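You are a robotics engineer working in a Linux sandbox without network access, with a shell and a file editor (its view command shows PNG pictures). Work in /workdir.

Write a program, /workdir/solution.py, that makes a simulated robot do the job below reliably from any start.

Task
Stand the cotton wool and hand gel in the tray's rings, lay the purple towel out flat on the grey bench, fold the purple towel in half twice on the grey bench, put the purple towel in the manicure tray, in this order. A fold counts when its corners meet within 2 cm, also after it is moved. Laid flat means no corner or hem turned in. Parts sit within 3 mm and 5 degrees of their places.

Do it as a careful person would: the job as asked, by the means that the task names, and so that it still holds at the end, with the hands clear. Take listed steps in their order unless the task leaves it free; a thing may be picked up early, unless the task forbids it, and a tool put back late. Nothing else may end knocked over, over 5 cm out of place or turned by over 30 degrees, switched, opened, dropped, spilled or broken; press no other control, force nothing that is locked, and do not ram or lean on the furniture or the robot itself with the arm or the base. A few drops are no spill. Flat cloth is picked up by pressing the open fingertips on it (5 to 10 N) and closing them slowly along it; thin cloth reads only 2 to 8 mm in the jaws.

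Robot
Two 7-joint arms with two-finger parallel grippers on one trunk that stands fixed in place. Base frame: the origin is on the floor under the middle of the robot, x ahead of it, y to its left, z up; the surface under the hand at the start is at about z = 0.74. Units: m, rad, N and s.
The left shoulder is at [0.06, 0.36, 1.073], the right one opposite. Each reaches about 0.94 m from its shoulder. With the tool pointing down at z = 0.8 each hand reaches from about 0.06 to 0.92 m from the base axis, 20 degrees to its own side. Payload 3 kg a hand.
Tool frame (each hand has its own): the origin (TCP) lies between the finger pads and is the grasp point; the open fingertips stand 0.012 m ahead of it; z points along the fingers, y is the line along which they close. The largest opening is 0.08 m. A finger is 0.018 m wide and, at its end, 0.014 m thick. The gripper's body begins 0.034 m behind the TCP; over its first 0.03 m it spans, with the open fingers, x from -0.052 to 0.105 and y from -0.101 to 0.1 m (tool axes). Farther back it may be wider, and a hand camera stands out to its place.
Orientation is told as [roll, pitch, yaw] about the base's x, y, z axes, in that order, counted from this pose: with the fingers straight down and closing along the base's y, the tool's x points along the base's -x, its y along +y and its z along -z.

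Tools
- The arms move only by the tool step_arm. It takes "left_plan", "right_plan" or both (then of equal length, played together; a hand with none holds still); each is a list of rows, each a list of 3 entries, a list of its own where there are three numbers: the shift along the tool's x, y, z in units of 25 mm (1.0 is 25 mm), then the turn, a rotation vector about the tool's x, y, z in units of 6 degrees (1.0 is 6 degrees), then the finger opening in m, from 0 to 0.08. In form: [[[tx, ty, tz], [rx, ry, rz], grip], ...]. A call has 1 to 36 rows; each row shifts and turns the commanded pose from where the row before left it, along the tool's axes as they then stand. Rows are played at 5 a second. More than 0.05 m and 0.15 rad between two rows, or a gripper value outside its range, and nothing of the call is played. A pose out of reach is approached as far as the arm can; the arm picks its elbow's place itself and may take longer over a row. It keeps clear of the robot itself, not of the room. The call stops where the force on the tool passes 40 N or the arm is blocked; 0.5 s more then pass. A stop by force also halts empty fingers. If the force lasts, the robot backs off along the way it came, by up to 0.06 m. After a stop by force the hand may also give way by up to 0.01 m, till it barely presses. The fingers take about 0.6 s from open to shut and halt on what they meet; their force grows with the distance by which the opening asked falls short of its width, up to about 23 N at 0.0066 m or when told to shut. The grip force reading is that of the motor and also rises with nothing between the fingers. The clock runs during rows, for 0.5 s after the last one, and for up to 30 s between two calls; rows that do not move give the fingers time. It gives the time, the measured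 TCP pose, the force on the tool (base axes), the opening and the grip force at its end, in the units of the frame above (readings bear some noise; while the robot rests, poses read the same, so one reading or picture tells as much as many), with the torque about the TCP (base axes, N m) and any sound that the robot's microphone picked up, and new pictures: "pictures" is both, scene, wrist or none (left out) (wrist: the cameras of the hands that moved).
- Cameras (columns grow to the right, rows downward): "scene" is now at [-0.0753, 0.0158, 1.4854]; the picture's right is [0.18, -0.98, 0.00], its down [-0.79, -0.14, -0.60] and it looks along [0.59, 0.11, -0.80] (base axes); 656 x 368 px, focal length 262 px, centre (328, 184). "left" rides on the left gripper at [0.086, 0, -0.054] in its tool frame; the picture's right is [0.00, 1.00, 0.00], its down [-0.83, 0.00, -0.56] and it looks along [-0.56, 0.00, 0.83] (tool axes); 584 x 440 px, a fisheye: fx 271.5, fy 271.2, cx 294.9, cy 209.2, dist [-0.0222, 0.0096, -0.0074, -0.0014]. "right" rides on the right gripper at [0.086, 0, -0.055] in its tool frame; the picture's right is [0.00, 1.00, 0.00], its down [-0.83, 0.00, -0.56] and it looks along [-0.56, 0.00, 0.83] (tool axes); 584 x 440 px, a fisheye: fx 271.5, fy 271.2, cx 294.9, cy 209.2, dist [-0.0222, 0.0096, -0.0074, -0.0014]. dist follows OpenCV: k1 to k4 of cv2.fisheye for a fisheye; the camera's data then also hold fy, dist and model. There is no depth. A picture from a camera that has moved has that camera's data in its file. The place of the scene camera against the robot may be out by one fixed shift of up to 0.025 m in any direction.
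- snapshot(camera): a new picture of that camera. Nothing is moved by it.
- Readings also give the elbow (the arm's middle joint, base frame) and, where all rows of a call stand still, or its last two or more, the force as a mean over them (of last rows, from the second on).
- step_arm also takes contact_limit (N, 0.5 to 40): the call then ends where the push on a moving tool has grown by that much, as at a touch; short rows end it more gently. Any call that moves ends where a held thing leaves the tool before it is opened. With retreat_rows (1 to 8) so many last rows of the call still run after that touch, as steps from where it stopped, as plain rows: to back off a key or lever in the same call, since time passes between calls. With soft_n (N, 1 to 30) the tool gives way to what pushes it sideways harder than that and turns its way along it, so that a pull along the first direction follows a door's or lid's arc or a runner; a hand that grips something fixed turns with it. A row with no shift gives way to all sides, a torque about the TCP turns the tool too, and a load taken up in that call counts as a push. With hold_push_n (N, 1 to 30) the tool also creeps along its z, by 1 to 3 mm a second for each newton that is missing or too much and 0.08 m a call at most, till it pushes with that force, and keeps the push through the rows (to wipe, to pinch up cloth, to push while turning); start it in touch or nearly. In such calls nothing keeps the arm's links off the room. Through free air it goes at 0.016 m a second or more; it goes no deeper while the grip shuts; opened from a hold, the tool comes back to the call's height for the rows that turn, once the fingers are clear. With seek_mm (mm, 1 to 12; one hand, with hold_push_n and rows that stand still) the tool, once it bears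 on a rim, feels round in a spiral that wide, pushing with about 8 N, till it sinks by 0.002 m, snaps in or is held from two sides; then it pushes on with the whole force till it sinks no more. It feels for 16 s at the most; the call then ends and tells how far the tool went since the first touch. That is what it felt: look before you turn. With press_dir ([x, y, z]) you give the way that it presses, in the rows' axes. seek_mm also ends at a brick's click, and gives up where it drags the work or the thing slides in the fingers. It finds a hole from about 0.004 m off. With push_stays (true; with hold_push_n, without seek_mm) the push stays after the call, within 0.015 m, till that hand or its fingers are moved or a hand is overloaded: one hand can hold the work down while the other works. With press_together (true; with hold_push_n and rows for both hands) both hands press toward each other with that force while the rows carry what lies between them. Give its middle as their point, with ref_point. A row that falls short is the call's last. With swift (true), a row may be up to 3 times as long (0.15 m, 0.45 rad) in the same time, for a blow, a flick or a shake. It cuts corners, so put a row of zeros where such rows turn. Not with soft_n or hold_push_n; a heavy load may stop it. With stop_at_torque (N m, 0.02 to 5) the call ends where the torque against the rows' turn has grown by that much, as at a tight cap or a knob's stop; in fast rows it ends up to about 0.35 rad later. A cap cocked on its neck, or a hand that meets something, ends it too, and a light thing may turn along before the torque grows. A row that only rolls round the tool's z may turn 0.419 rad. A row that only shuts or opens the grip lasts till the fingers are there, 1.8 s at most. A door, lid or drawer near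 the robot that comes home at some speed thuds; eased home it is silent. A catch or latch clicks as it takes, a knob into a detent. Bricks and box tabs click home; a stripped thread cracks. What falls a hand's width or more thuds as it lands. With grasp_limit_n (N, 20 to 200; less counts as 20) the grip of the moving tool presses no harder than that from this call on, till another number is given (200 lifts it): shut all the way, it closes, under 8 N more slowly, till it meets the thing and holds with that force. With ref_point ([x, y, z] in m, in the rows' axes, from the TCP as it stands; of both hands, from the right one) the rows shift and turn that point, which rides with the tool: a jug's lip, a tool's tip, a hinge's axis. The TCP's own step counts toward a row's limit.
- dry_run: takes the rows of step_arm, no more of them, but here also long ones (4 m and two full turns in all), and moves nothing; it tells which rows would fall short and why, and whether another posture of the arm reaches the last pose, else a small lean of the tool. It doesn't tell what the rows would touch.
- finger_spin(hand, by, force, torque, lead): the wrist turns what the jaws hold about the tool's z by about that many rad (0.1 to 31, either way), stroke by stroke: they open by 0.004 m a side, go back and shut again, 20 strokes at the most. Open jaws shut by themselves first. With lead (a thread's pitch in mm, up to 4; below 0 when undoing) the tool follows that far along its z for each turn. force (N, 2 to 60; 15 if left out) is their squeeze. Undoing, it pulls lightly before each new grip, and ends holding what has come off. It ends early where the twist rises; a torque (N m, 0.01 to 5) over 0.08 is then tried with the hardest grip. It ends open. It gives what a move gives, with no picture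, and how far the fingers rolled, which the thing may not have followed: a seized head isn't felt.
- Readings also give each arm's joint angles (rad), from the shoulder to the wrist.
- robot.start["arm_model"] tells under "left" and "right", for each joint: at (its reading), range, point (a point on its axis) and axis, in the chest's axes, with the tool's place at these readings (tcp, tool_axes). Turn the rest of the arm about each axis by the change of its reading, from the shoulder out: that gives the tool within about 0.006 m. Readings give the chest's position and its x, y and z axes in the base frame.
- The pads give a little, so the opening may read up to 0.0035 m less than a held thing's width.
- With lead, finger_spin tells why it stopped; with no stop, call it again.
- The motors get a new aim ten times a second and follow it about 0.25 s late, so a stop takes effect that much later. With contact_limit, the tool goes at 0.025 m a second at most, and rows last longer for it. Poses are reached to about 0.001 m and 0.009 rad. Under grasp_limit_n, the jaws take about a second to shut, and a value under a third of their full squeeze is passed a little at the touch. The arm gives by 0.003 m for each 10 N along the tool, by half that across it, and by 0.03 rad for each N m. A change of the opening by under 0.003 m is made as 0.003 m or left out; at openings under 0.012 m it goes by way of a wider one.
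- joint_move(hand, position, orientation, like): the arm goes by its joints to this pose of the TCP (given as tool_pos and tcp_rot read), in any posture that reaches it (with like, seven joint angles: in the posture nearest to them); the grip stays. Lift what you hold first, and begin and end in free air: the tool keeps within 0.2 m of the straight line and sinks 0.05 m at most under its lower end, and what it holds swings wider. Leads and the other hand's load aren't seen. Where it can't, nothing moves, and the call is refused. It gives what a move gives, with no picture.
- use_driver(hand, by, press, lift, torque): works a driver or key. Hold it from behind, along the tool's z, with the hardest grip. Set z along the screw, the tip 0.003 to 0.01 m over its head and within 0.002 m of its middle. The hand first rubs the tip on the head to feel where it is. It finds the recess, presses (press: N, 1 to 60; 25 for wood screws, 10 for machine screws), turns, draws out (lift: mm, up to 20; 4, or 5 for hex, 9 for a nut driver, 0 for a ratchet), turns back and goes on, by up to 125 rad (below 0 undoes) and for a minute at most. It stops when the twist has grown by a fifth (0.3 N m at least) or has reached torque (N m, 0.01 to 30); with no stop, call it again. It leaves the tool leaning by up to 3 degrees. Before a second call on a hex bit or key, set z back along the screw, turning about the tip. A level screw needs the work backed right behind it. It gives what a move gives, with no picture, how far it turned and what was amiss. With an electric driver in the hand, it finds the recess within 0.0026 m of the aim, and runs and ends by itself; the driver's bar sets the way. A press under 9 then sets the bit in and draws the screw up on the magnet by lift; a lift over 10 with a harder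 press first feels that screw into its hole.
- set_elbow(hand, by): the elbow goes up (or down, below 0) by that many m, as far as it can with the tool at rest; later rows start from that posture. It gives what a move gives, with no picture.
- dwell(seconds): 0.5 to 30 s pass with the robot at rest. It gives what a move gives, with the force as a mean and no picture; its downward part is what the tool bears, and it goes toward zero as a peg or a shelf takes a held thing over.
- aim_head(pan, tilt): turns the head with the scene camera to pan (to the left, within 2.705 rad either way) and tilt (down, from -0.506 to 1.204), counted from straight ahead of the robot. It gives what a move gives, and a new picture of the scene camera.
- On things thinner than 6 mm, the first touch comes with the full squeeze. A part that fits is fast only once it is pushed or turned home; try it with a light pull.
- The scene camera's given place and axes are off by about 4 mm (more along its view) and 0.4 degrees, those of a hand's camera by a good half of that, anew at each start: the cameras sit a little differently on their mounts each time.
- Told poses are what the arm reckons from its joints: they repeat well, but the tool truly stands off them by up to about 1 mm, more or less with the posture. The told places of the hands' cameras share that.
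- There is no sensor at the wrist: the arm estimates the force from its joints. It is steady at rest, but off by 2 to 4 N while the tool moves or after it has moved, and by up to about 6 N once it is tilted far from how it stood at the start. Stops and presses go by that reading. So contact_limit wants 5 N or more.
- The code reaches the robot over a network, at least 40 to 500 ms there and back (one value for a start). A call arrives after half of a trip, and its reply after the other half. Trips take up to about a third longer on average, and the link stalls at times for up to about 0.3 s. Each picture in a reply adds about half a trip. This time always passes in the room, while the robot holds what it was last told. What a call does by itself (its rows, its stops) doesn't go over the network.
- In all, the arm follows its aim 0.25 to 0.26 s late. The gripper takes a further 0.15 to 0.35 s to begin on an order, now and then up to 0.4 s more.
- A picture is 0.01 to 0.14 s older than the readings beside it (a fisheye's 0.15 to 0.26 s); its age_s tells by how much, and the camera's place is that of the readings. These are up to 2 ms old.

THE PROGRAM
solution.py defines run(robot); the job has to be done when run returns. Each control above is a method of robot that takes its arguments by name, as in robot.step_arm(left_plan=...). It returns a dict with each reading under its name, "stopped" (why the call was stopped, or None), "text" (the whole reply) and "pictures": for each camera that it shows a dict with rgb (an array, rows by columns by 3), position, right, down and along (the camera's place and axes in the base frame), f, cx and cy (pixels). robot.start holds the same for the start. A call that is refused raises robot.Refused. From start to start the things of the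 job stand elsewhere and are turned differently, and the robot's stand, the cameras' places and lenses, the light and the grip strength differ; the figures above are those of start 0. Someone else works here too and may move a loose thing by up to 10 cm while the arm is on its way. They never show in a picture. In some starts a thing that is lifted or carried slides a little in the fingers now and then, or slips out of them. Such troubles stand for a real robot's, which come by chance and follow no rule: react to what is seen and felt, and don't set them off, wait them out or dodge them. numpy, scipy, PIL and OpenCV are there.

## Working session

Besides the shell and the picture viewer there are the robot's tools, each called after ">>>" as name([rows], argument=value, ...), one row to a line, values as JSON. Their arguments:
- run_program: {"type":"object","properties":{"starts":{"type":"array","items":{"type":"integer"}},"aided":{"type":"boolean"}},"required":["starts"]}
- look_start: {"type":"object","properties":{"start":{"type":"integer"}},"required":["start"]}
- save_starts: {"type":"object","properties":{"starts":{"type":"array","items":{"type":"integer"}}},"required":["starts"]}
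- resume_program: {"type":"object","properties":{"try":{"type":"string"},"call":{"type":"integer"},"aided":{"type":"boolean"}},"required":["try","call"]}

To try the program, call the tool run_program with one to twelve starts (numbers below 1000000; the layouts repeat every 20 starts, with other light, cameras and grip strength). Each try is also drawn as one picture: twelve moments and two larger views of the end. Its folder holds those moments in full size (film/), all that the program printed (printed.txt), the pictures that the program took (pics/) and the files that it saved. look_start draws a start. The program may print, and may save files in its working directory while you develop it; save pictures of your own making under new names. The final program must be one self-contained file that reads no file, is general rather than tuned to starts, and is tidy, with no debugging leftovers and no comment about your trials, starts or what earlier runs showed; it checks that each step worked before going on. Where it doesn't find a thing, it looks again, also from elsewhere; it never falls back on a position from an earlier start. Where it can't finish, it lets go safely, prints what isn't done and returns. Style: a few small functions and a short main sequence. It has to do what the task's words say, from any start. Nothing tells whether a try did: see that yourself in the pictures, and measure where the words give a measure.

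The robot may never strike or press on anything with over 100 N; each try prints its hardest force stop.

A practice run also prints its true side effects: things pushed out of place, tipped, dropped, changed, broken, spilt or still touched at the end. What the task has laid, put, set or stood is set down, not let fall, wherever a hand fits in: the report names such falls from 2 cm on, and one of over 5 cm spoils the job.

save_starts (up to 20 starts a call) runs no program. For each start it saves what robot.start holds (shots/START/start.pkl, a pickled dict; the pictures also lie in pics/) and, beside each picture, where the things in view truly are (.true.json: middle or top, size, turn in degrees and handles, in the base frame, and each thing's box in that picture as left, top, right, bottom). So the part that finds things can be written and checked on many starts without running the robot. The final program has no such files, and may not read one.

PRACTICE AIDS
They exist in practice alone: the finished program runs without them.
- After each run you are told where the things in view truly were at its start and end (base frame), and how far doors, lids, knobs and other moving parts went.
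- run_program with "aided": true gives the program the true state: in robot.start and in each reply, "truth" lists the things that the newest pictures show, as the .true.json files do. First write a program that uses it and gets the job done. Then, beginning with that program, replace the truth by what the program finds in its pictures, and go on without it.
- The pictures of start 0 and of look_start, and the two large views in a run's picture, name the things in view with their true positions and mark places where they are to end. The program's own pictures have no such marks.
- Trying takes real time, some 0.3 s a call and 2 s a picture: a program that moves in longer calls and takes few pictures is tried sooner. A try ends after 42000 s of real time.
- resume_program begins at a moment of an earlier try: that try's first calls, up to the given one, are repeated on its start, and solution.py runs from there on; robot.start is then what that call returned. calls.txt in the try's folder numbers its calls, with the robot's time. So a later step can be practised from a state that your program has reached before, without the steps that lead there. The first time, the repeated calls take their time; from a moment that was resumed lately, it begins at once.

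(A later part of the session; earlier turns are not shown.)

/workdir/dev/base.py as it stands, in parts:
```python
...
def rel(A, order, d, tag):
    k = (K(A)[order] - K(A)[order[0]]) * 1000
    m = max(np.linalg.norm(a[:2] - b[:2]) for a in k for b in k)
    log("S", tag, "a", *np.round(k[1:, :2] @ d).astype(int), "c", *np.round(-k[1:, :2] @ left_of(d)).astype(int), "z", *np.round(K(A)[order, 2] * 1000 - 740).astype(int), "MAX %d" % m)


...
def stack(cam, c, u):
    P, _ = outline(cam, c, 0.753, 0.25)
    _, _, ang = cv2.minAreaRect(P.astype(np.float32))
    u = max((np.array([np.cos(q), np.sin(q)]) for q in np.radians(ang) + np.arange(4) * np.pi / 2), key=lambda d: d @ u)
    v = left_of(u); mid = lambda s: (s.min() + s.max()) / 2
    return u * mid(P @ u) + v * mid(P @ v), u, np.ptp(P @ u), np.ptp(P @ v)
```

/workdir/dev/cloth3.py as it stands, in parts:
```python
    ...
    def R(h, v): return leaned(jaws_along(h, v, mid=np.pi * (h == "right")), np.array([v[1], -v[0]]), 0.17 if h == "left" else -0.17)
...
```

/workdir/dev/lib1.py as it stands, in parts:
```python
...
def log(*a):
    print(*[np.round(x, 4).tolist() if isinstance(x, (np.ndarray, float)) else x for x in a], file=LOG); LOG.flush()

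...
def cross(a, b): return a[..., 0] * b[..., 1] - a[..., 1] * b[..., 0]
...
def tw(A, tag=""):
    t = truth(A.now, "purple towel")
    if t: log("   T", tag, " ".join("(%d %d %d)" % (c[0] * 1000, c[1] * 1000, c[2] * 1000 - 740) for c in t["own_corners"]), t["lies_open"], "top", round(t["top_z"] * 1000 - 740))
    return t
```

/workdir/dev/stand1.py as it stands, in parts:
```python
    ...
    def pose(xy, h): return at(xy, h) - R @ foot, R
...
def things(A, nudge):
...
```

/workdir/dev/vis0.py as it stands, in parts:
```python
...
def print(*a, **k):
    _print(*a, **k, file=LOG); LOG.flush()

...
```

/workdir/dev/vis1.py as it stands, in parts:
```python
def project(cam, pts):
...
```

```bash
cd /workdir && python3 - <<'E'
import json,glob
t=json.load(open(glob.glob('shots/1/pics/*scene.true.json')[0]))
for x in t['things']: print(json.dumps(x)[:520])
E
python3 - <<'E'
import pickle,cv2,numpy as np
ims=[]
for n in (0,1,2,5,14,17):
    s=pickle.load(open(f'/workdir/shots/{n}/start.pkl','rb'))
    im=s['pictures']['scene']['rgb'][:,:,::-1].copy(); cv2.putText(im,str(n),(5,20),0,0.7,(0,255,255),2); ims.append(im)
    print(n,s['left_tool_pos'],s['right_tool_pos'],s['head pan, tilt'] if 'head pan, tilt' in s else [k for k in s if 'head' in k])
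cv2.imwrite('/workdir/dev/v.png',np.vstack([np.hstack(ims[i:i+2]) for i in range(0,6,2)]))
E
```

```text
{"name": "manicure tray", "centre": [0.558, 0.272, 0.75], "size": [0.29, 0.33, 0.02], "yaw": -90.0, "tilt": 0, "foot_top_z": [0.74, 0.76], "box": [247, 142, 338, 215]}
{"name": "cotton wool jar", "centre": [0.533, 0.51, 0.774], "size": [0.052, 0.052, 0.068], "yaw": -100.0, "tilt": 0, "foot_top_z": [0.74, 0.808], "box": [227, 156, 245, 176]}
{"name": "hand gel bottle", "centre": [0.43, 0.478, 0.784], "size": [0.034, 0.034, 0.088], "yaw": -105.0, "tilt": 0, "foot_top_z": [0.74, 0.828], "box": [225, 176, 240, 196]}
{"name": "purple towel", "centre": [0.51, -0.133, 0.76], "corners": [[0.393, -0.087, 0.744], [0.455, -0.313, 0.753], [0.624, -0.148, 0.756], [0.517, -0.016, 0.748]], "top_z": 0.802, "own_corners": [[0.564, -0.098, 0.743], [0.498, -0.03, 0.743], [0.402, -0.053, 0.745], [0.455, -0.313, 0.753]], "lies_open": 0.35, "box": [366, 177, 452, 232]}
{"name": "grey bench", "top": [0.647, -0.31, 0.74], "size": [2.06, 0.782], "yaw": 90.0}
{"name": "manicure tray", "top": [0.559, 0.228, 0.744], "size": [0.192, 0.32], "yaw": 90.0}
{"name": "yellow powder jar", "centre": [0.611, -0.39, 0.761], "size": [0.03, 0.03, 0.042], "yaw": -90.0, "tilt": 0, "foot_top_z": [0.74, 0.782], "box": [463, 183, 476, 195]}
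{"name": "green lacquer bottle", "centre": [0.676, -0.39, 0.774], "size": [0.03, 0.03, 0.068], "yaw": -90.0, "tilt": 0, "foot_top_z": [0.74, 0.808], "box": [461, 167, 475, 183]}
{"name": "black powder jar", "centre": [0.546, -0.39, 0.761], "size": [0.03, 0.03, 0.042], "yaw": -90.0, "tilt": 0, "foot_top_z": [0.74, 0.782], "box": [466, 196, 479, 210]}
{"name": "red lacquer bottle", "centre": [0.741, -0.39, 0.774], "size": [0.03, 0.03, 0.068], "yaw": -90.0, "tilt": 0, "foot_top_z": [0.74, 0.808], "box": [459, 155, 472, 171]}
{"name": "beige powder jar", "centre": [0.611, -0.455, 0.761], "size": [0.03, 0.03, 0.042], "yaw": -90.0, "tilt": 0, "foot_top_z": [0.74, 0.782], "box": [481, 185, 495, 198]}
{"name": "orange lacquer bottle", "centre": [0.676, -0.455, 0.774], "size": [0.03, 0.03, 0.068], "yaw": -90.0, "tilt": 0, "foot_top_z": [0.74, 0.808], "box": [478, 169, 493, 185]}
{"name": "purple powder jar", "centre": [0.546, -0.455, 0.761], "size": [0.03, 0.03, 0.042], "yaw": -90.0, "tilt": 0, "foot_top_z": [0.74, 0.782], "box": [484, 199, 499, 213]}
{"name": "blue lacquer bottle", "centre": [0.741, -0.455, 0.774], "size": [0.03, 0.03, 0.068], "yaw": -90.0, "tilt": 0, "foot_top_z": [0.74, 0.808], "box": [476, 157, 490, 173]}
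{"name": "stepped side", "centre": [0.639, -0.519, 0.801], "size": [0.006, 0.16, 0.111], "yaw": -90.0, "tilt": 0, "foot_top_z": [0.746, 0.857], "box": [499, 159, 517, 207]}
{"name": "slotted block", "centre": [0.639, -0.545, 0.748], "size": [0.09, 0.165, 0.016], "yaw": -90.0, "tilt": 0, "foot_top_z": [0.74, 0.756], "box": [492, 173, 530, 213]}
0 [0.5232, 0.3102, 1.0862] [0.6405, -0.1047, 1.0675] [0.176, 0.923]
1 [0.4873, 0.2467, 0.9949] [0.6246, -0.2392, 0.9812] [0.204, 0.888]
2 [0.4998, 0.1792, 1.045] [0.5375, -0.3376, 1.077] [0.093, 0.918]
5 [0.5599, 0.3182, 1.0241] [0.5576, -0.2075, 0.9881] [0.188, 0.948]
14 [0.4705, 0.4076, 1.0343] [0.4094, -0.0326, 1.0525] [0.188, 0.897]
17 [0.5362, 0.2854, 1.0441] [0.5181, -0.2104, 1.0517] [0.127, 0.939]
```

View /workdir/dev/v.png

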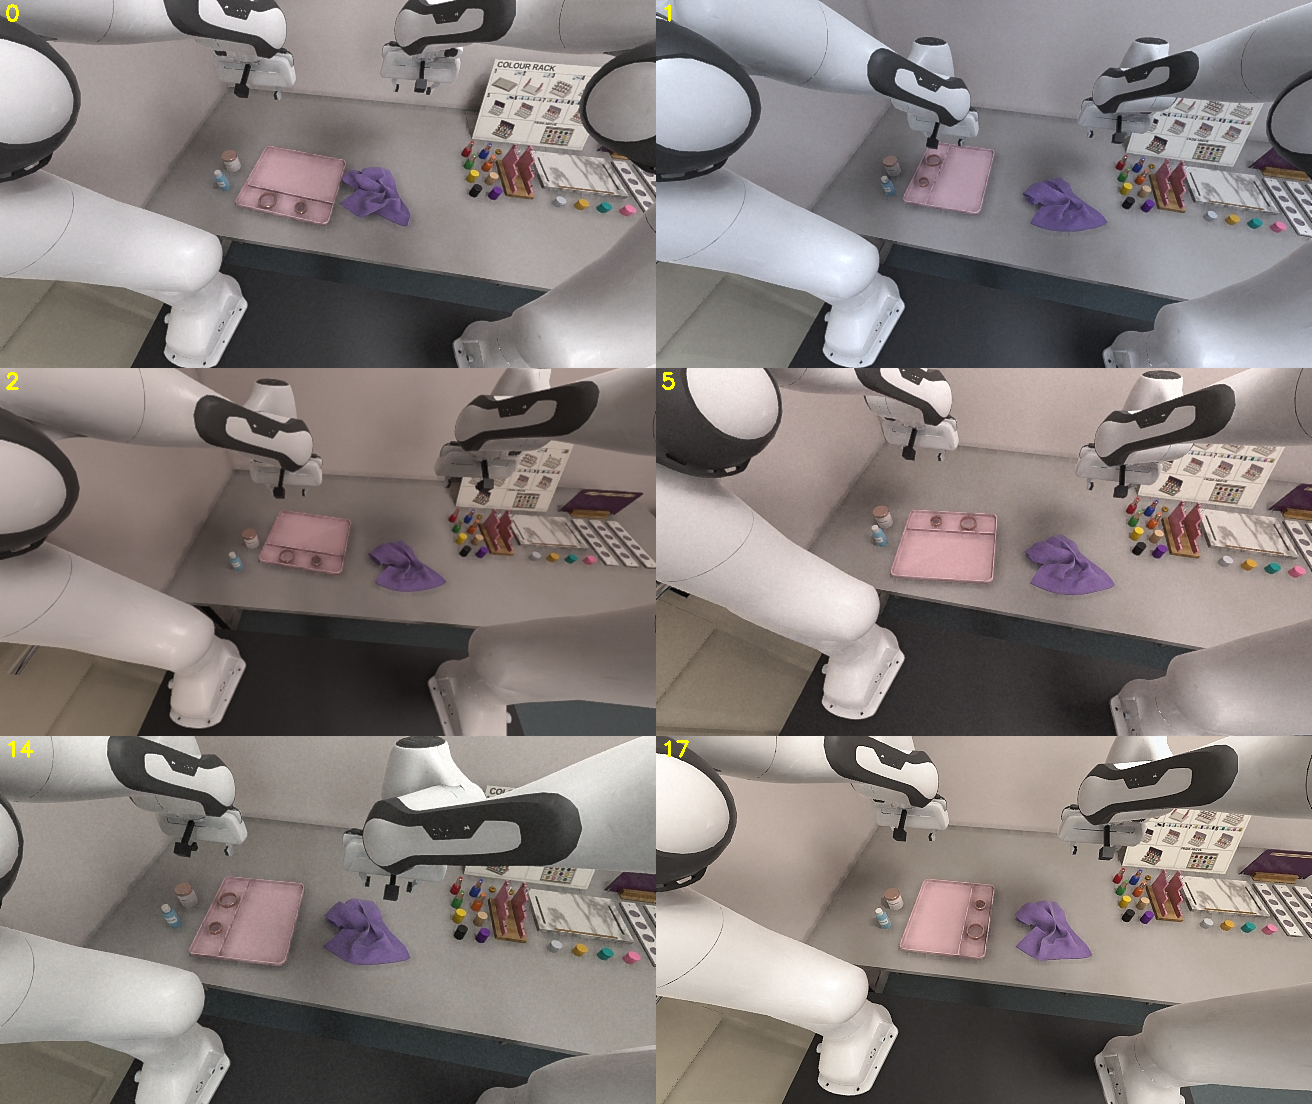

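```bash
cd /workdir && for s in 162 166 177; do echo == $s; grep "^J\|STOP\|SHORT" runs/022_start$s/log.txt | cut -c1-260; done; ls runs/022_start162; head -30 runs/022_start166/calls.txt | cut -c1-200
```

```text
== 162
J jar [0.5, -0.7] 1.0
J held o 51.6 err [0.1, -0.5, -0.3]
J jar2 [0.6, -2.2] 1.1
J bias -1.0
J big [4.2, 5.5] 4.0
J held o 51.6 err [-0.3, -0.2, -0.2]
STOP stopped in row 5 (left hand): the held thing left the tool; the commanded pose is now the measured one
J carried 522 375 774 tilt 0 o 16.2
J err [-0.6, 0.9, -0.1] foot [-0.0, -0.4, 3.0] F [-1.2, 0.1, -0.9] T [-0.09, -0.03, 0.11] 522 375 774 tilt 0
J end 522 375 774 tilt 0 tray 559 149 750 tilt 0
J small [3.3, -0.5] 3.5
J gel [1.0, -1.6] 4.0
J held o 31.6 err [0.0, -0.2, 0.3]
STOP stopped in row 9 (left hand): the held thing left the tool; the commanded pose is now the measured one
J carried 360 337 756 tilt 90 o 0.0
J err [1.0, -1.3, 0.2] foot [0.3, 0.6, 3.8] F [-0.7, 0.2, -0.4] T [-0.04, 0.02, 0.28] 360 335 756 tilt 91
J end 360 335 756 tilt 91 tray 559 149 750 tilt 0
== 166
J jar [1.1, 0.3] 1.0
J held o 51.4 err [-0.1, 0.3, -0.2]
J jar2 [1.7, 0.5] 1.1
J bias -0.3
J big [4.3, 2.5] 4.9
J held o 51.4 err [-0.3, -0.5, 0.4]
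J carried 618 267 805 tilt 1 o 51.4
STOP stopped in row 4 (left hand): the force on the tool changed by as much as was asked; the commanded pose now li
J err [0.0, -0.1, -0.2] foot [-0.2, -0.8, 18.1] F [1.0, 0.3, -1.0] T [0.11, 0.15, 0.03] 618 267 792 tilt 0
J seek 5s [-2.0, -2.6, 4.1] stopped in row 3 (left hand): it sank and bears again, or is held from two sides; the commanded pose is now the measured one 616 265 778 tilt 0
J end 616 265 778 tilt 0 tray 557 163 750 tilt 0
J small [0.5, 4.2] 4.1
J gel [1.4, -0.3] 4.0
J held o 31.8 err [-0.3, -0.5, 0.4]
J carried 489 270 786 tilt 9 o 19.9
STOP stopped in row 2 (left hand): the force on the tool changed by as much as was asked; the commanded pose now li
J err [1.8, 0.3, 8.0] foot [1.1, 0.5, 33.2] F [-1.3, 0.0, 2.6] T [0.15, 0.16, 0.13] 489 270 786 tilt 8
J seek 17s [0.9, 1.2, 32.6] None 493 267 784 tilt 1
J end 492 267 784 tilt 0 tray 574 112 750 tilt 0
== 177
J jar [-2.5, -0.5] 1.0
J held o 51.3 err [0.4, 0.5, 0.3]
J jar2 [-2.8, 0.6] 1.0
J bias 0.6
J big [-4.0, 1.3] 3.8
J held o 51.3 err [0.3, -0.1, 0.2]
STOP stopped in row 18 (left hand): the held thing left the tool; the commanded pose is now the measured one
J carried 415 88 785 tilt 39 o 41.3
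STOP stopped in row 2 (left hand): the force on the tool passed its limit at 44 N (the readings are from after the 
J err [3.1, -0.2, 11.3] foot [3.9, -0.6, 35.7] F [1.3, -0.5, 0.0] T [0.19, 0.1, 0.04] 417 100 778 tilt 1
J seek 18s [5.8, -0.4, 23.0] None 423 97 778 tilt 0
J end 423 97 778 tilt 0 tray 481 197 750 tilt 0
J small [5.7, 0.1] 3.5
J gel [-2.2, -1.1] 3.7
J held o 30.0 err [-0.1, -0.8, -0.5]
J carried 543 103 815 tilt 1 o 30.0
STOP stopped in row 4 (left hand): the force on the tool changed by as much as was asked; the commanded pose now li
J err [-0.5, 0.5, 0.2] foot [0.4, -0.7, 17.9] F [0.6, -0.4, -1.0] T [0.02, 0.0, 0.01] 543 101 802 tilt 0
J seek 5s [-1.2, -2.0, 4.2] stopped in row 3 (left hand): it sank and bears again, or is held from two sides; the commanded pose is now the measured one 542 100 788 tilt 0
J end 542 100 788 tilt 0 tray 481 199 750 tilt 0
calls.txt
film
film.png
log.txt
pics
printed.txt
shots.pkl
solution.py
things.pkl
1 2.7 s step_arm
2 5.4 s step_arm
3 7.3 s step_arm
4 9.8 s step_arm
5 11.9 s step_arm
6 13.9 s step_arm
7 15.9 s step_arm
8 18.1 s step_arm
9 20.3 s step_arm
10 21.6 s step_arm
11 24.1 s step_arm
12 26.2 s step_arm
13 29.2 s step_arm
14 30.8 s step_arm
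15 32.3 s step_arm
16 37.2 s step_arm
17 39.0 s step_arm
18 40.8 s step_arm
19 42.6 s step_arm
20 44.8 s step_arm
21 46.7 s step_arm
22 50.1 s step_arm
23 51.7 s step_arm
24 54.7 s step_arm
25 56.3 s step_arm
26 57.5 s step_arm
27 74.9 s step_arm
28 77.0 s step_arm
29 78.4 s step_arm
30 81.6 s step_arm
```

```bash
cd /workdir && cat > dev/t6.py <<'E'
import pickle,cv2,numpy as np,sys
ims=[]
for run,idx in [(162,[0,7,8,9,10,13,14,15,16,17]),(166,[13,14,15,16,17]),(177,[6,7,8,9,10])]:
    S=pickle.load(open(f'runs/022_start{run}/things.pkl','rb'))
    for i in idx:
        tag,P,t,L=S[i]; im=P['left']['rgb'][:,:,::-1]
        im=cv2.resize(im,None,fx=0.55,fy=0.55,interpolation=cv2.INTER_AREA); cv2.putText(im,f'{run} {i} {tag} {L["left_opening"]*1000:.1f}',(3,14),0,0.45,(0,255,255),1); ims.append(im)
cv2.imwrite('dev/v.png',np.vstack([np.hstack(ims[i:i+5]) for i in range(0,len(ims),5)]))
E
python3 dev/t6.py
```

```text
(no output)
```

View /workdir/dev/v.png

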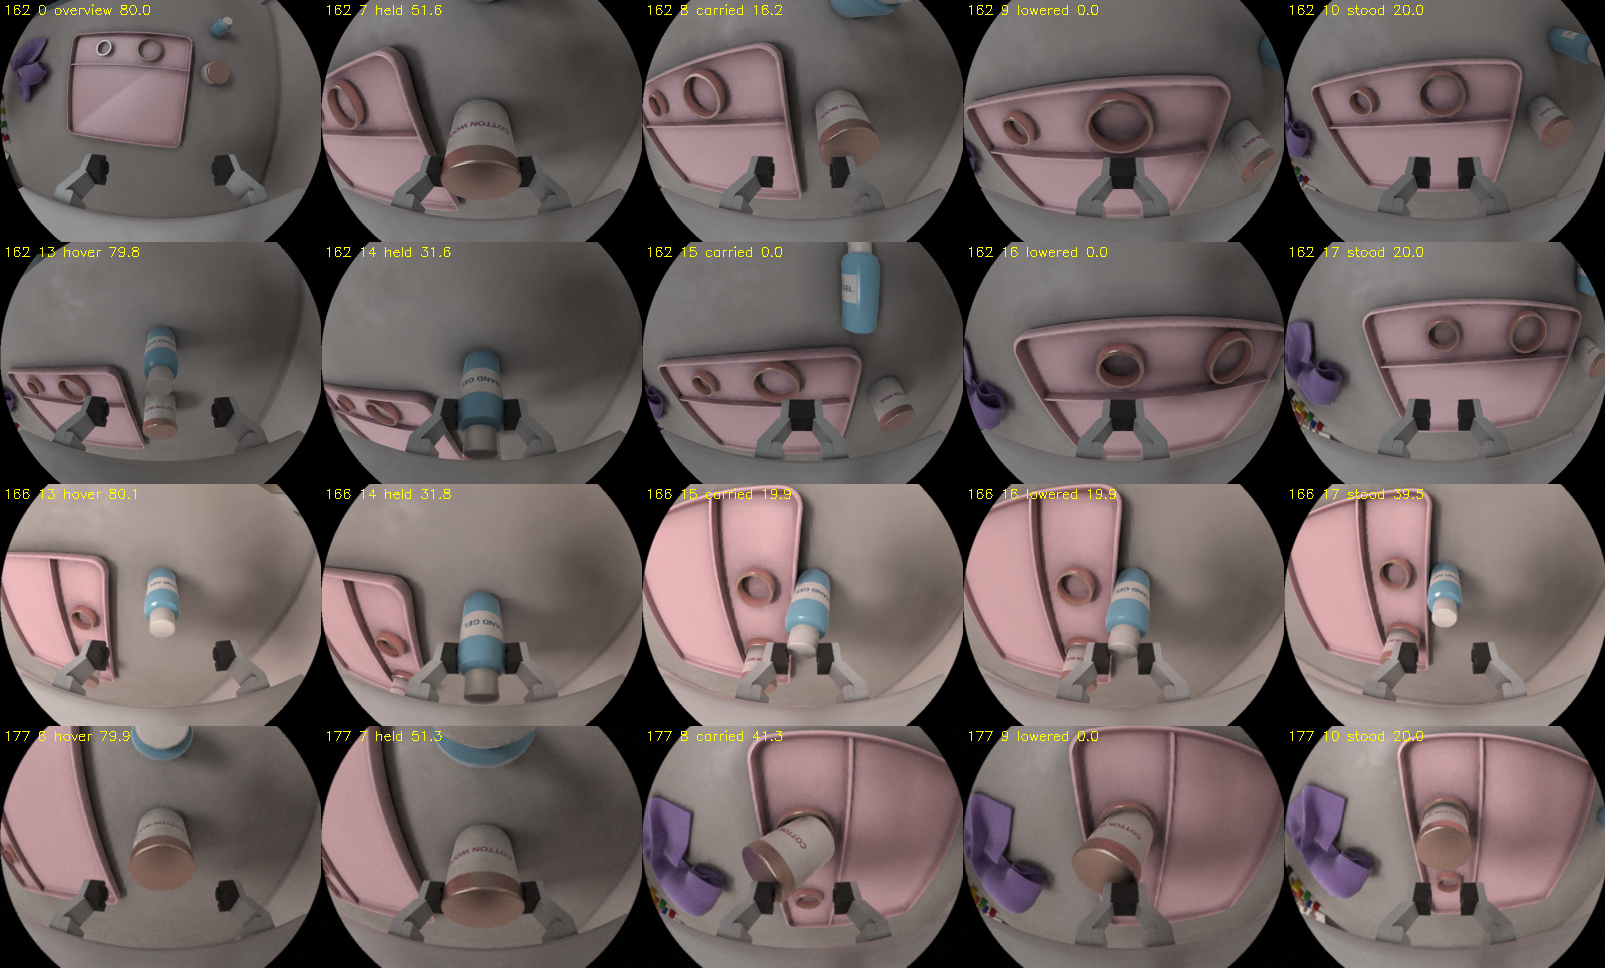

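```bash
cd /workdir && cat > dev/t7.py <<'E'
import pickle,cv2,numpy as np,glob,os
os.chdir('/tmp'); ns={}; exec(open('/workdir/dev/lib1.py').read()+open('/workdir/dev/vis1.py').read(),ns); globals().update({k:ns[k] for k in ('project','top_view')})
def col(cam,pts):
    uv=np.round(project(cam,np.array(pts))).astype(int); im=cam['rgb'].astype(float)+3
    ok=(uv[:,0]>0)&(uv[:,0]<im.shape[1])&(uv[:,1]>0)&(uv[:,1]<im.shape[0]); uv=uv[ok]
    c=np.log(im[uv[:,1],uv[:,0]]); return np.median(np.c_[c[:,0]-c[:,1],c[:,2]-c[:,1],c[:,1]],0)
def mode(cam):
    im=np.log(cv2.GaussianBlur(cam['rgb'].astype(np.float32),(0,0),2)+3); ok=im[...,1]>np.log(50)
    c=np.stack([im[...,0]-im[...,1],im[...,2]-im[...,1]],-1)[ok]
    H,a,b=np.histogram2d(c[:,0],c[:,1],bins=80,range=[[-.4,.4]]*2); i,j=np.unravel_index(np.argmax(cv2.GaussianBlur(H,(0,0),1.5)),H.shape); return np.array([a[i]+.005,b[j]+.005])
rng=np.random.default_rng(0)
def disc(c,r,z): a=rng.uniform(0,6.3,200); q=r*np.sqrt(rng.uniform(0,1,200)); return np.c_[c[0]+q*np.cos(a),c[1]+q*np.sin(a),np.full(200,z)]
f=lambda v:' '.join('%3d'%x for x in np.round(np.array(v)*100))
for d in sorted(glob.glob('/workdir/runs/022*')):
    S=pickle.load(open(d+'/things.pkl','rb')); tag,P,T,L=S[0]; T={t['name']+('' if 'centre' in t else '2'):t for t in T}
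    for c in ('left','scene'):
        cam=P[c]; j,g=T['cotton wool jar']['centre'],T['hand gel bottle']['centre']; tr=T['manicure tray2']['top']
        b=col(cam,disc([tr[0]+.22,tr[1]+.1],.05,.74))
        print(d[-3:],c[0],'bench',f(b),'|mode',f(mode(cam)-b[:2]),'|tray',f(col(cam,disc(tr,.07,.744))-b),'|lid',f(col(cam,disc(j,.015,.808))-b),'|cap',f(col(cam,disc(g,.005,.828))-b),'|towel',f(col(cam,disc(T['purple towel']['centre'],.04,.755))-b) if 'purple towel' in T else '')
    print('     modes',' / '.join(f(mode(s[1]['left'])) for s in S[:14:2]))
E
python3 dev/t7.py 2>&1 | grep -v Warn
```

```text
160 l bench   3  -6 497 |mode   0   1 |tray   9   6  36 |lid  18  -6 -20 |cap  -1   1  29 |towel  15  38 -32
160 s bench   7  -8 496 |mode   0   1 |tray  15   7  25 |lid  18  -6 -19 |cap   1   1 -10 |towel  16  42 -32
     modes   3  -6 /   4  -6 /   4  -6 /   4  -6 /   3  -6 /   3  -6 /   4  -6
161 l bench   6  -5 488 |mode   0   0 |tray  11   6  25 |lid  17  -7 -14 |cap  -1   0  33 |towel  14  39 -25
161 s bench   7  -6 499 |mode   0   1 |tray  14   6  22 |lid   6  -3 -14 |cap   1  -1 -11 |towel  16  42 -27
     modes   6  -4 /   6  -4 /   6  -4 /   6  -4 /   8  -6 /   8  -6 /   6  -4
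162 l bench   4  -2 458 |mode  -1   1 |tray  10   6  38 |lid  17  -7 -18 |cap  -2  -1  35 |towel  16  42 -32
162 s bench  10  -8 472 |mode  -1   1 |tray  14   7  25 |lid  19  -6 -21 |cap  -2   1  31 |towel  16  43 -68
     modes   3  -2 /   4  -3 /   4  -3 /   4  -3 /   3  -2 /   3  -2 /   3  -2
163 l bench   4  -4 493 |mode   0   0 |tray  12   6  28 |lid  17  -6 -19 |cap  -1   0  32 |towel  13  40 -33
163 s bench   7  -4 488 |mode  -1   0 |tray  14   6  22 |lid  15  -6 -21 |cap  -1  -1 -16 |towel  15  44 -37
     modes   3  -4 /   3  -4 /   3  -4 /   3  -4 /   4  -4 /   4  -4 /   3  -4
164 l bench   4  -2 503 |mode   0   0 |tray  12   6  28 |lid  17  -5 -18 |cap  -2   1  34 |towel  14  39 -17
164 s bench   6  -3 482 |mode  -1   1 |tray  15   7  23 |lid   7  -3 -34 |cap   1   0 -24 |towel  16  43 -28
     modes   3  -2 /   3  -2 /   3  -2 /   3  -2 /   3  -2 /   3  -2 /   3  -2
165 l bench   6  -3 502 |mode   0   0 |tray  13   6  24 |lid  17  -6 -19 |cap  -2   0  30 |towel  16  41 -27
165 s bench   6  -5 490 |mode  -1   1 |tray  15   7  23 |lid  11  -4 -22 |cap   3  -1 -52 |towel  16  42 -32
     modes   6  -4 /   6  -4 /   6  -4 /   6  -4 /  21   2 /   5  -3 /   6  -4
166 l bench  10  -5 488 |mode   0   1 |tray  12   7  28 |lid  17  -6 -14 |cap  -2   1  39 |towel  16  41 -39
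166 s bench   6  -3 488 |mode  -1   2 |tray  14   7  25 |lid  18  -5 -18 |cap  -3   0  27 |towel  16  42 -63
     modes  10  -4 /  10  -4 /  10  -4 /  10  -4 /  10  -4 /  10  -4 /  10  -4
168 l bench   5  -2 482 |mode  -1   1 |tray  11   6  30 |lid  17  -6 -17 |cap  -2   0  34 |towel  15  42 -33
168 s bench   7  -4 478 |mode  -1   1 |tray  14   6  24 |lid  17  -6 -18 |cap  -1   1  13 |towel  15  43 -49
     modes   4  -1 /   5  -2 /   5  -2 /   5  -2 /  19   5 /   5  -2 /   4  -2
169 l bench  15  -9 469 |mode   0   0 |tray  11   7  29 |lid  17  -6 -21 |cap  -2   1  38 |towel  14  40 -19
169 s bench  12  -7 475 |mode  -1   1 |tray  14   8  24 |lid  17  -5 -20 |cap  -3   0  37 |towel  15  44 -32
     modes  15  -9 /  15  -9 /  15  -9 /  15  -9 /  16  -9 /  16  -9 /  15  -9
177 l bench   8  -5 473 |mode  -1   0 |tray  12   6  33 |lid  17  -6 -16 |cap  -2   1  40 |towel  15  42 -30
177 s bench   7  -6 478 |mode  -1   1 |tray  14   7  26 |lid  17  -7 -18 |cap  -1   0  20 |towel  16  44 -59
     modes   8  -4 /   8  -4 /   8  -4 /   8  -4 /   8  -4 /   8  -4 /   8  -4
```

```bash
cd /workdir && python3 - <<'E'
import pickle,numpy as np
for r in (160,164,165):
    S=pickle.load(open(f'runs/022_start{r}/things.pkl','rb'))
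    for tag,P,T,L in S[:8]:
        T={t['name']:t for t in T if 'centre' in t}
        print(r,tag,np.round(L['left_tool_pos'],3).tolist(),[(T[n]['centre'],T[n]['tilt']) if n in T else None for n in ('cotton wool jar','hand gel bottle')])
E
cat > dev/t8.py <<'E'
import pickle,cv2,numpy as np,glob,os
exec(open('/workdir/dev/t7.py').read().split('for d in sorted')[0])
import json
for n in range(20):
    s=pickle.load(open(f'/workdir/shots/{n}/start.pkl','rb')); T=json.load(open(glob.glob(f'/workdir/shots/{n}/pics/*scene.true.json')[0]))['things']
    T={t['name']+('' if 'centre' in t else '2'):t for t in T}; tw=T['purple towel']['centre']; tr=T['manicure tray']['centre']
    out=[]
    for c in ('left','right','scene'):
        cam=s['pictures'][c]; y=cam['position'][1] if c!='scene' else 0
        out.append(f(mode(cam)-col(cam,disc([.29,y],.025,.74))[:2]))
    print(n,out,tr,T['manicure tray']['yaw'],T['cotton wool jar']['centre'][:2],T['hand gel bottle']['centre'][:2],tw[:2])
E
python3 dev/t8.py 2>&1 | grep -v Warn
```

```text
160 overview [0.548, 0.345, 1.037] [([0.528, 0.495, 0.774], 0), ([0.429, 0.487, 0.784], 0)]
160 jar [0.601, 0.501, 0.907] [([0.528, 0.495, 0.774], 0), ([0.429, 0.487, 0.784], 0)]
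160 hover [0.525, 0.494, 0.838] [([0.528, 0.495, 0.774], 0), ([0.429, 0.487, 0.784], 0)]
160 held [0.526, 0.493, 0.801] [([0.529, 0.494, 0.774], 0), ([0.429, 0.487, 0.784], 0)]
160 jar2 [0.601, 0.501, 0.908] [([0.529, 0.494, 0.774], 0), ([0.429, 0.487, 0.784], 0)]
160 big [0.467, 0.318, 0.859] [([0.529, 0.494, 0.774], 0), ([0.429, 0.487, 0.784], 0)]
160 hover [0.526, 0.494, 0.838] [([0.533, 0.548, 0.774], 0), ([0.429, 0.487, 0.784], 0)]
160 held [0.53, 0.496, 0.819] [([0.539, 0.534, 0.774], 0), ([0.429, 0.487, 0.784], 0)]
164 overview [0.535, 0.351, 1.037] [([0.539, 0.506, 0.774], 0), ([0.425, 0.469, 0.784], 0)]
164 jar [0.609, 0.529, 0.908] [([0.539, 0.506, 0.774], 0), ([0.425, 0.469, 0.784], 0)]
164 hover [0.538, 0.506, 0.838] [([0.539, 0.506, 0.774], 0), ([0.425, 0.469, 0.784], 0)]
164 held [0.538, 0.506, 0.801] [([0.539, 0.506, 0.774], 0), ([0.425, 0.469, 0.784], 0)]
164 jar2 [0.609, 0.528, 0.908] [([0.539, 0.506, 0.774], 0), ([0.425, 0.469, 0.784], 0)]
164 big [0.61, 0.372, 0.857] [([0.539, 0.506, 0.774], 0), ([0.425, 0.469, 0.784], 0)]
164 hover [0.538, 0.506, 0.838] [([0.542, 0.578, 0.774], 0), ([0.425, 0.469, 0.784], 0)]
164 held [0.538, 0.505, 0.801] [([0.593, 0.56, 0.766], 90), ([0.425, 0.469, 0.784], 0)]
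165 overview [0.513, 0.352, 1.037] [([0.509, 0.51, 0.774], 0), ([0.419, 0.483, 0.784], 0)]
165 jar [0.579, 0.53, 0.907] [([0.509, 0.51, 0.774], 0), ([0.419, 0.483, 0.784], 0)]
165 hover [0.508, 0.509, 0.838] [([0.509, 0.51, 0.774], 0), ([0.419, 0.483, 0.784], 0)]
165 held [0.508, 0.508, 0.802] [([0.509, 0.509, 0.774], 0), ([0.419, 0.483, 0.784], 0)]
165 jar2 [0.579, 0.531, 0.909] [([0.509, 0.509, 0.774], 0), ([0.419, 0.483, 0.784], 0)]
165 big [0.631, 0.227, 0.857] [([0.509, 0.509, 0.774], 0), ([0.419, 0.483, 0.784], 0)]
165 hover [0.508, 0.508, 0.838] [([0.51, 0.595, 0.774], 0), ([0.419, 0.483, 0.784], 0)]
165 held [0.509, 0.508, 0.801] [([0.51, 0.595, 0.774], 0), ([0.419, 0.483, 0.784], 0)]
  return _methods._mean(a, axis=axis, dtype=dtype,
  ret = um.true_divide(
Traceback (most recent call last):
  File "/workdir/dev/t8.py", line 10, in <module>
    out.append(f(mode(cam)-col(cam,disc([.29,y],.025,.74))[:2]))
               ~^^^^^^^^^^^^^^^^^^^^^^^^^^^^^^^^^^^^^^^^^^^^^^^
  File "<string>", line 13, in <lambda>
  File "<string>", line 13, in <genexpr>
ValueError: cannot convert float NaN to integer
```

```bash
cd /workdir
cat > dev/p1_geo.py <<'E'
"""Stands the cotton wool and the hand gel in the tray's rings, then lays the towel out, folds it twice and stows it.

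Places are in the base frame, in metres. Points with two numbers lie in the plane of the bench.
"""
from collections import namedtuple

import cv2
import numpy as np
from scipy.ndimage import gaussian_filter1d
from scipy.optimize import least_squares
from scipy.spatial.transform import Rotation

# The robot
HANDS = ("left", "right")
SHOULDER = {"left": np.array([0.06, 0.36, 1.073]), "right": np.array([0.06, -0.36, 1.073])}
CAMERA = np.array([0.086, 0.0, -0.054])
FINGERTIP = 0.012
X, Y, UP = np.array([1.0, 0.0]), np.array([0.0, 1.0]), np.array([0.0, 0.0, 1.0])

# The things. A Band is the coloured part of a round thing: its radius and the heights of its ends over the foot.
Band = namedtuple("Band", "colour radius low high")
Thing = namedtuple("Thing", "name band height hold ring ring_place")
JAR = Thing("cotton wool", Band("gold", 0.026, 0.056, 0.068), 0.068, 0.042, Band("gold", 0.031, 0.0, 0.014), (-0.101, 0.06))
GEL = Thing("hand gel", Band("blue", 0.017, 0.0, 0.063), 0.088, 0.059, Band("gold", 0.022, 0.0, 0.014), (-0.101, -0.06))
BENCH, TRAY_FLOOR, TRAY_RIM = 0.74, 0.744, 0.76
TRAY_SIZE, WELL_SIZE, WELL_PLACE = np.array([0.29, 0.33]), np.array([0.192, 0.32]), (0.043, 0.0)
TOWEL_LENGTH, TOWEL_WIDTH = 0.435, 0.275


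class Unfinished(Exception):
    """A step can't be done."""


# ---------------------------------------------------------------- geometry

def unit(v):
    return np.asarray(v, float) / np.linalg.norm(v)


def left_of(v):
    return np.array([-v[1], v[0]])


def heading(v):
    return np.arctan2(v[1], v[0])


def toward(angle):
    return np.array([np.cos(angle), np.sin(angle)])


def distance(a, b):
    return np.linalg.norm(np.subtract(a[:2], b[:2]))


def at(p, z):
    return np.array([p[0], p[1], z])


def axes(yaw=0.0, pitch=0.0, roll=0.0):
    """The tool's axes, as columns."""
    return Rotation.from_euler("xyz", [roll, pitch, yaw]).as_matrix() @ np.diag([-1.0, 1.0, -1.0])


def leaned(R, way, angle):
    """The axes R, tipped so that the fingers point by that angle toward way."""
    return Rotation.from_rotvec(np.cross(-UP, at(unit(way[:2]), 0)) * angle).as_matrix() @ R


def jaws_along(way, near_yaw):
    """Fingers down and closing along way: of the two yaws that do so, the one nearer to near_yaw."""
    return axes((heading(way) - near_yaw) % np.pi + near_yaw - np.pi / 2)


def stretch(hand, p, R):
    """How far the wrist is from the shoulder at this pose."""
    out = at(p - SHOULDER[hand], 0)
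    out = unit(out - R[:, 2] * (out @ R[:, 2]))
    return np.linalg.norm(p - 0.207 * R[:, 2] - 0.088 * out - SHOULDER[hand])


def reachable(hand, p, R, way=None, least=0.245):
    """The pose at p that leans least from R, to or from way, and leaves the elbow within its range."""
    way = p - SHOULDER[hand] if way is None else way
    options = [leaned(R, way, sign * angle) for angle in np.arange(0, 0.71, 0.025) for sign in (1, -1)]
    return p, min(options, key=lambda S: max(0, least - stretch(hand, p, S), stretch(hand, p, S) - 0.705))

E
cat > dev/p3_see.py <<'E'

# ---------------------------------------------------------------- pictures

# Each colour is told by log(red / green) and log(blue / green), counted from the bench's grey.
COLOURS = {
    "pink": lambda r, b: (r + b > 0.1) & (r > 0.04) & (b < 0.22),
    "gold": lambda r, b: (r - 2 * b > 0.15) & (r > 0.06),
    "blue": lambda r, b: (r < -0.15) & (b > 0.03),
    "purple": lambda r, b: (b > 0.25) & (r > 0.04),
    "vivid": lambda r, b: np.hypot(r, b) > 0.25,
}


def project(cam, points):
    x, y, z = ((points - np.array(cam["position"])) @ cam[axis] for axis in ("right", "down", "along"))
    off = np.hypot(x, y) + 1e-9
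    angle = np.minimum(np.arctan2(off, z), 1.5)
    bent = angle * np.polyval([*cam["dist"][::-1], 1], angle ** 2) if "dist" in cam else np.tan(angle)
    return cam["cx"] + cam["f"] * x * bent / off, cam["cy"] + cam.get("fy", cam["f"]) * y * bent / off


def tints(rgb):
    light = np.log(cv2.GaussianBlur(rgb.astype(np.float32), (0, 0), 0.8) + 5)
    return light[..., ::2] - light[..., 1:2]


def commonest_tint(cam):
    tint = tints(cam["rgb"])[cam["rgb"][..., 1] > 60]
    counts, reds, blues = np.histogram2d(*tint.T, bins=80, range=[(-0.4, 0.4)] * 2)
    i, j = np.unravel_index(cv2.GaussianBlur(counts, (0, 0), 1.5).argmax(), counts.shape)
    return np.float32([reds[i], blues[j]]) + 0.005


def shows(cam, colour, points):
    """Whether the picture has that colour at each of a grid of points."""
    u, v = np.float32(project(cam, points))
    tint = cv2.remap(tints(cam["rgb"]) - cam["grey"], u, v, cv2.INTER_LINEAR)
    return COLOURS[colour](tint[..., 0], tint[..., 1]) & (cv2.remap(cam["rgb"].max(2), u, v, cv2.INTER_LINEAR) > 20)


def patches(cam, colour, centre, z, half=0.35, step=0.001):
    """The patches of a colour as they fall on the plane at height z, largest first: (outline, area) for each."""
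    line = np.arange(-half, half, step)
    grid = np.stack(np.broadcast_arrays(centre[0] + line, centre[1] + line[:, None], z), -1)
    mask = cv2.morphologyEx(np.uint8(shows(cam, colour, grid)), cv2.MORPH_OPEN, np.ones((3, 3)))
    _, labels, stats, _ = cv2.connectedComponentsWithStats(mask)
    found = []
    for edge in cv2.findContours(mask, cv2.RETR_EXTERNAL, cv2.CHAIN_APPROX_NONE)[0]:
        columns, rows = edge[::-1, 0].T
        found.append((grid[rows, columns, :2], stats[labels[rows[0], columns[0]], cv2.CC_STAT_AREA] * step ** 2))
    return sorted((patch for patch in found if patch[1] > 4e-5), key=lambda patch: -patch[1])


def box(outline, way=X):
    """The least rectangle round an outline: its middle, its axis nearest to way, and its size along and across."""
    angle = np.radians(cv2.minAreaRect(np.float32(outline))[2])
    along = max((toward(angle + k * np.pi / 2) for k in range(4)), key=lambda axis: axis @ way)
    frame = np.array([along, left_of(along)])
    low, high = (outline @ frame.T).min(0), (outline @ frame.T).max(0)
    return (low + high) / 2 @ frame, along, high - low


def fit_band(cam, outline, z, band, foot):
    """The foot of the upright band that casts this outline on the plane at z, and by how much it misfits."""
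    eye, ways = np.array(cam["position"]), toward(np.arange(32) * np.pi / 16)

    def misfit(foot):
        ends = foot + np.outer([band.low, band.high], UP)
        scale = (eye[2] - z) / (eye[2] - ends[:, 2:])
        return ((eye + (ends - eye) * scale)[:, :2] @ ways + band.radius * scale).max(0) - (outline @ ways).max(0)

    fit = least_squares(misfit, foot, x_scale=0.01, loss="soft_l1", f_scale=0.0005)
    return fit.x, np.abs(fit.fun).mean()
E
cat > dev/t9.py <<'E'
import pickle,glob,os,sys,json
exec(open('/workdir/dev/p1_geo.py').read()+open('/workdir/dev/p3_see.py').read())
f=lambda v:' '.join('%5.1f'%x for x in np.array(v)*1000)
for d in sorted(glob.glob('/workdir/runs/022*')):
    S=pickle.load(open(d+'/things.pkl','rb')); grey=commonest_tint(S[0][1]['left']); print(d[-3:])
    for i,(tag,P,T,L) in enumerate(S):
        cam=dict(P['left'],grey=grey); T={t['name']:t for t in T if 'centre' in t}
        if tag=='overview':
            tr=T['manicure tray']; o=[box(o,toward(np.radians(tr['yaw']))) for o,a in patches(cam,'pink',cam['position'],0.76,0.4)[:3]]
            c,u,s=min(o,key=lambda b:np.abs(b[2]-TRAY_SIZE).max()); print('  tray',f(c-tr['centre'][:2]),'%.1f'%(np.degrees(heading(u))-tr['yaw']),f(s),end=' ')
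        if tag in('jar','gel','big','small') or tag=='overview':
          for tg in ((tag,) if tag!='overview' else ('jar','gel')):
            th=JAR if tg in('jar','big') else GEL
            if tg in('jar','gel'): band=th.band; foot=at(T['cotton wool jar' if tg=='jar' else 'hand gel bottle']['centre'],BENCH)
            else:
                band=th.ring; tr=T['manicure tray']; u=toward(np.radians(tr['yaw'])); foot=at(tr['centre'][:2]+u*th.ring_place[0]+left_of(u)*th.ring_place[1],TRAY_FLOOR)
            z=foot[2]+band.high; ps=patches(cam,band.colour,foot,z,0.06,0.0004)
            ps=[p for p in ps if distance(p[0].mean(0),foot)<0.04]
            if not ps: print(tg,'none',end='|'); continue
            q,e=fit_band(cam,np.vstack([p[0] for p in ps]),z,band,foot); print(tg,len(ps),f(q-foot),'e%.2f'%(e*1000),end='|')
    print()
E
python3 dev/t9.py
```

```text
160
  tray  -8.5 -62.2 0.1 291.9 454.9 jar 1  -3.0  -1.6  -1.0 e0.21|gel 1  -8.0   6.7 -25.6 e0.89|jar 1  -2.0  -0.5   0.2 e0.34|big 1  -2.1  -0.5  -1.6 e0.28|small 1  -1.6  -0.5  -2.7 e0.23|gel 1  -2.2  -1.4  -9.2 e0.10|
161
  tray  -2.6  -3.4 0.6 295.0 333.5 jar 1  -2.1  -3.6   3.7 e0.50|gel 1 -14.4   3.3 -27.9 e0.88|jar 1  -0.9  -2.0   1.5 e0.45|big 1  -1.0  -2.0   2.3 e0.33|small 1  -1.3  -3.0   1.8 e0.36|gel 1  -1.6  -3.9  -6.3 e0.10|
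162
  tray   0.8  -2.1 -0.4 291.5 334.1 jar 1   1.9  -1.8   0.2 e0.33|gel 1  -8.1   5.8 -23.1 e0.72|jar 1   1.3  -0.5  -0.1 e0.31|big 1   2.9  -0.4  -0.9 e0.20|small 1   2.6  -0.6  -0.7 e0.16|gel 1   0.9  -2.0  -7.9 e0.07|
163
  tray   5.7   2.1 0.4 290.5 328.7 jar 1   4.9   1.0  -4.3 e0.35|gel 1  -4.7   9.3 -41.9 e1.05|jar 1   5.5   2.8  -3.9 e0.41|big 2   5.6  -0.7  10.4 e2.23|small 1   5.2   1.7  -3.3 e0.35|gel 1   5.5   2.2  -9.2 e0.16|
164
  tray  -0.8   0.7 0.1 293.3 332.3 jar 1  -0.9   1.6  -0.8 e0.19|gel 1  -4.7   7.1 -21.0 e0.83|jar 1  -0.6   1.0   0.6 e0.31|big 1  -0.3   0.6   0.3 e0.22|small 1  -0.2   0.3  -0.7 e0.26|gel 1  -0.7   0.2  -6.7 e0.09|
165
  tray  -1.3  -1.0 0.1 293.8 334.6 jar 1  -0.3  -2.8   6.2 e0.21|gel 1  -3.4   7.5 -24.9 e0.98|jar 1  -0.3  -1.0   2.4 e0.39|big 1  -1.8   0.1   0.8 e0.50|small 1  -2.7  -0.7   2.5 e0.27|gel 1  -1.4  -2.3  -7.8 e0.10|
166
  tray   0.3   1.5 0.1 292.5 331.5 jar 1   1.5   1.1   0.4 e0.39|gel 1 -11.2   8.4 -28.1 e0.79|jar 1   1.7   0.8   0.9 e0.36|big 1   1.5  -0.0   2.1 e0.33|small 1   1.8  -1.1   0.8 e0.26|gel 1   1.4  -0.4  -7.6 e0.09|
168
  tray  -1.3   0.2 0.3 291.2 330.4 jar 1  -2.4  -1.7  -2.2 e0.31|gel 1  -7.4   5.7 -30.5 e0.94|jar 1   0.5   0.1  -1.9 e0.38|big 1   1.3  -1.0  -2.7 e0.29|small 1   1.4  -1.8  -3.6 e0.28|gel 1   0.6  -1.6 -11.3 e0.11|
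169
  tray  -3.0   0.4 -0.2 291.6 329.5 jar 1  -1.1  -0.5  -2.4 e0.37|gel 1  -3.7   7.9 -28.7 e0.99|jar 1  -0.1   1.1  -3.4 e0.40|big 1  -0.5  -0.3  -2.4 e0.42|small 1  -0.3  -0.5  -3.8 e0.35|gel 1  -1.9  -0.5  -9.0 e0.13|
177
  tray  -3.2  -0.7 -0.3 297.3 337.3 jar 1  -2.0  -0.2   3.5 e0.36|gel 1  -8.7   8.6 -25.2 e1.06|jar 1  -1.9   0.3   1.9 e0.42|big 1  -2.2   2.8  -1.5 e0.71|small 1  -1.8   1.3   2.1 e0.48|gel 1  -2.6  -1.2  -4.5 e0.11|
```

```bash
cd /workdir && python3 - <<'E'
import pickle,cv2,numpy as np
ims=[]
for n in (0,1,2,3,4,5):
    s=pickle.load(open(f'/workdir/shots/{n}/start.pkl','rb'))
    for h in ('left','right'):
        im=s['pictures'][h]['rgb'][240:400,100:490,::-1]; ims.append(im)
        if n<3: print({k:(np.round(v,4).tolist() if k not in('rgb','model') else 0) for k,v in s['pictures'][h].items() if k in('f','fy','cx','cy')}, s['pictures'][h]['rgb'].shape)
top=np.vstack([np.hstack(ims[i:i+4]) for i in range(0,12,4)])
big=cv2.resize(ims[0][20:110,20:130],None,fx=4,fy=4,interpolation=cv2.INTER_CUBIC); big2=cv2.resize(ims[5][20:110,20:130],None,fx=4,fy=4,interpolation=cv2.INTER_CUBIC)
row=np.zeros((360,top.shape[1],3),np.uint8); row[:,:440]=big; row[:,440:880]=big2
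cv2.imwrite('/workdir/dev/v.png',np.vstack([top,row]))
E
```

```text
{'f': 271.5, 'cx': 294.9, 'cy': 209.2, 'fy': 271.2} (440, 584, 3)
{'f': 271.5, 'cx': 294.9, 'cy': 209.2, 'fy': 271.2} (440, 584, 3)
{'f': 271.5, 'cx': 294.9, 'cy': 209.2, 'fy': 271.2} (440, 584, 3)
{'f': 271.5, 'cx': 294.9, 'cy': 209.2, 'fy': 271.2} (440, 584, 3)
{'f': 271.5, 'cx': 294.9, 'cy': 209.2, 'fy': 271.2} (440, 584, 3)
{'f': 271.5, 'cx': 294.9, 'cy': 209.2, 'fy': 271.2} (440, 584, 3)
```

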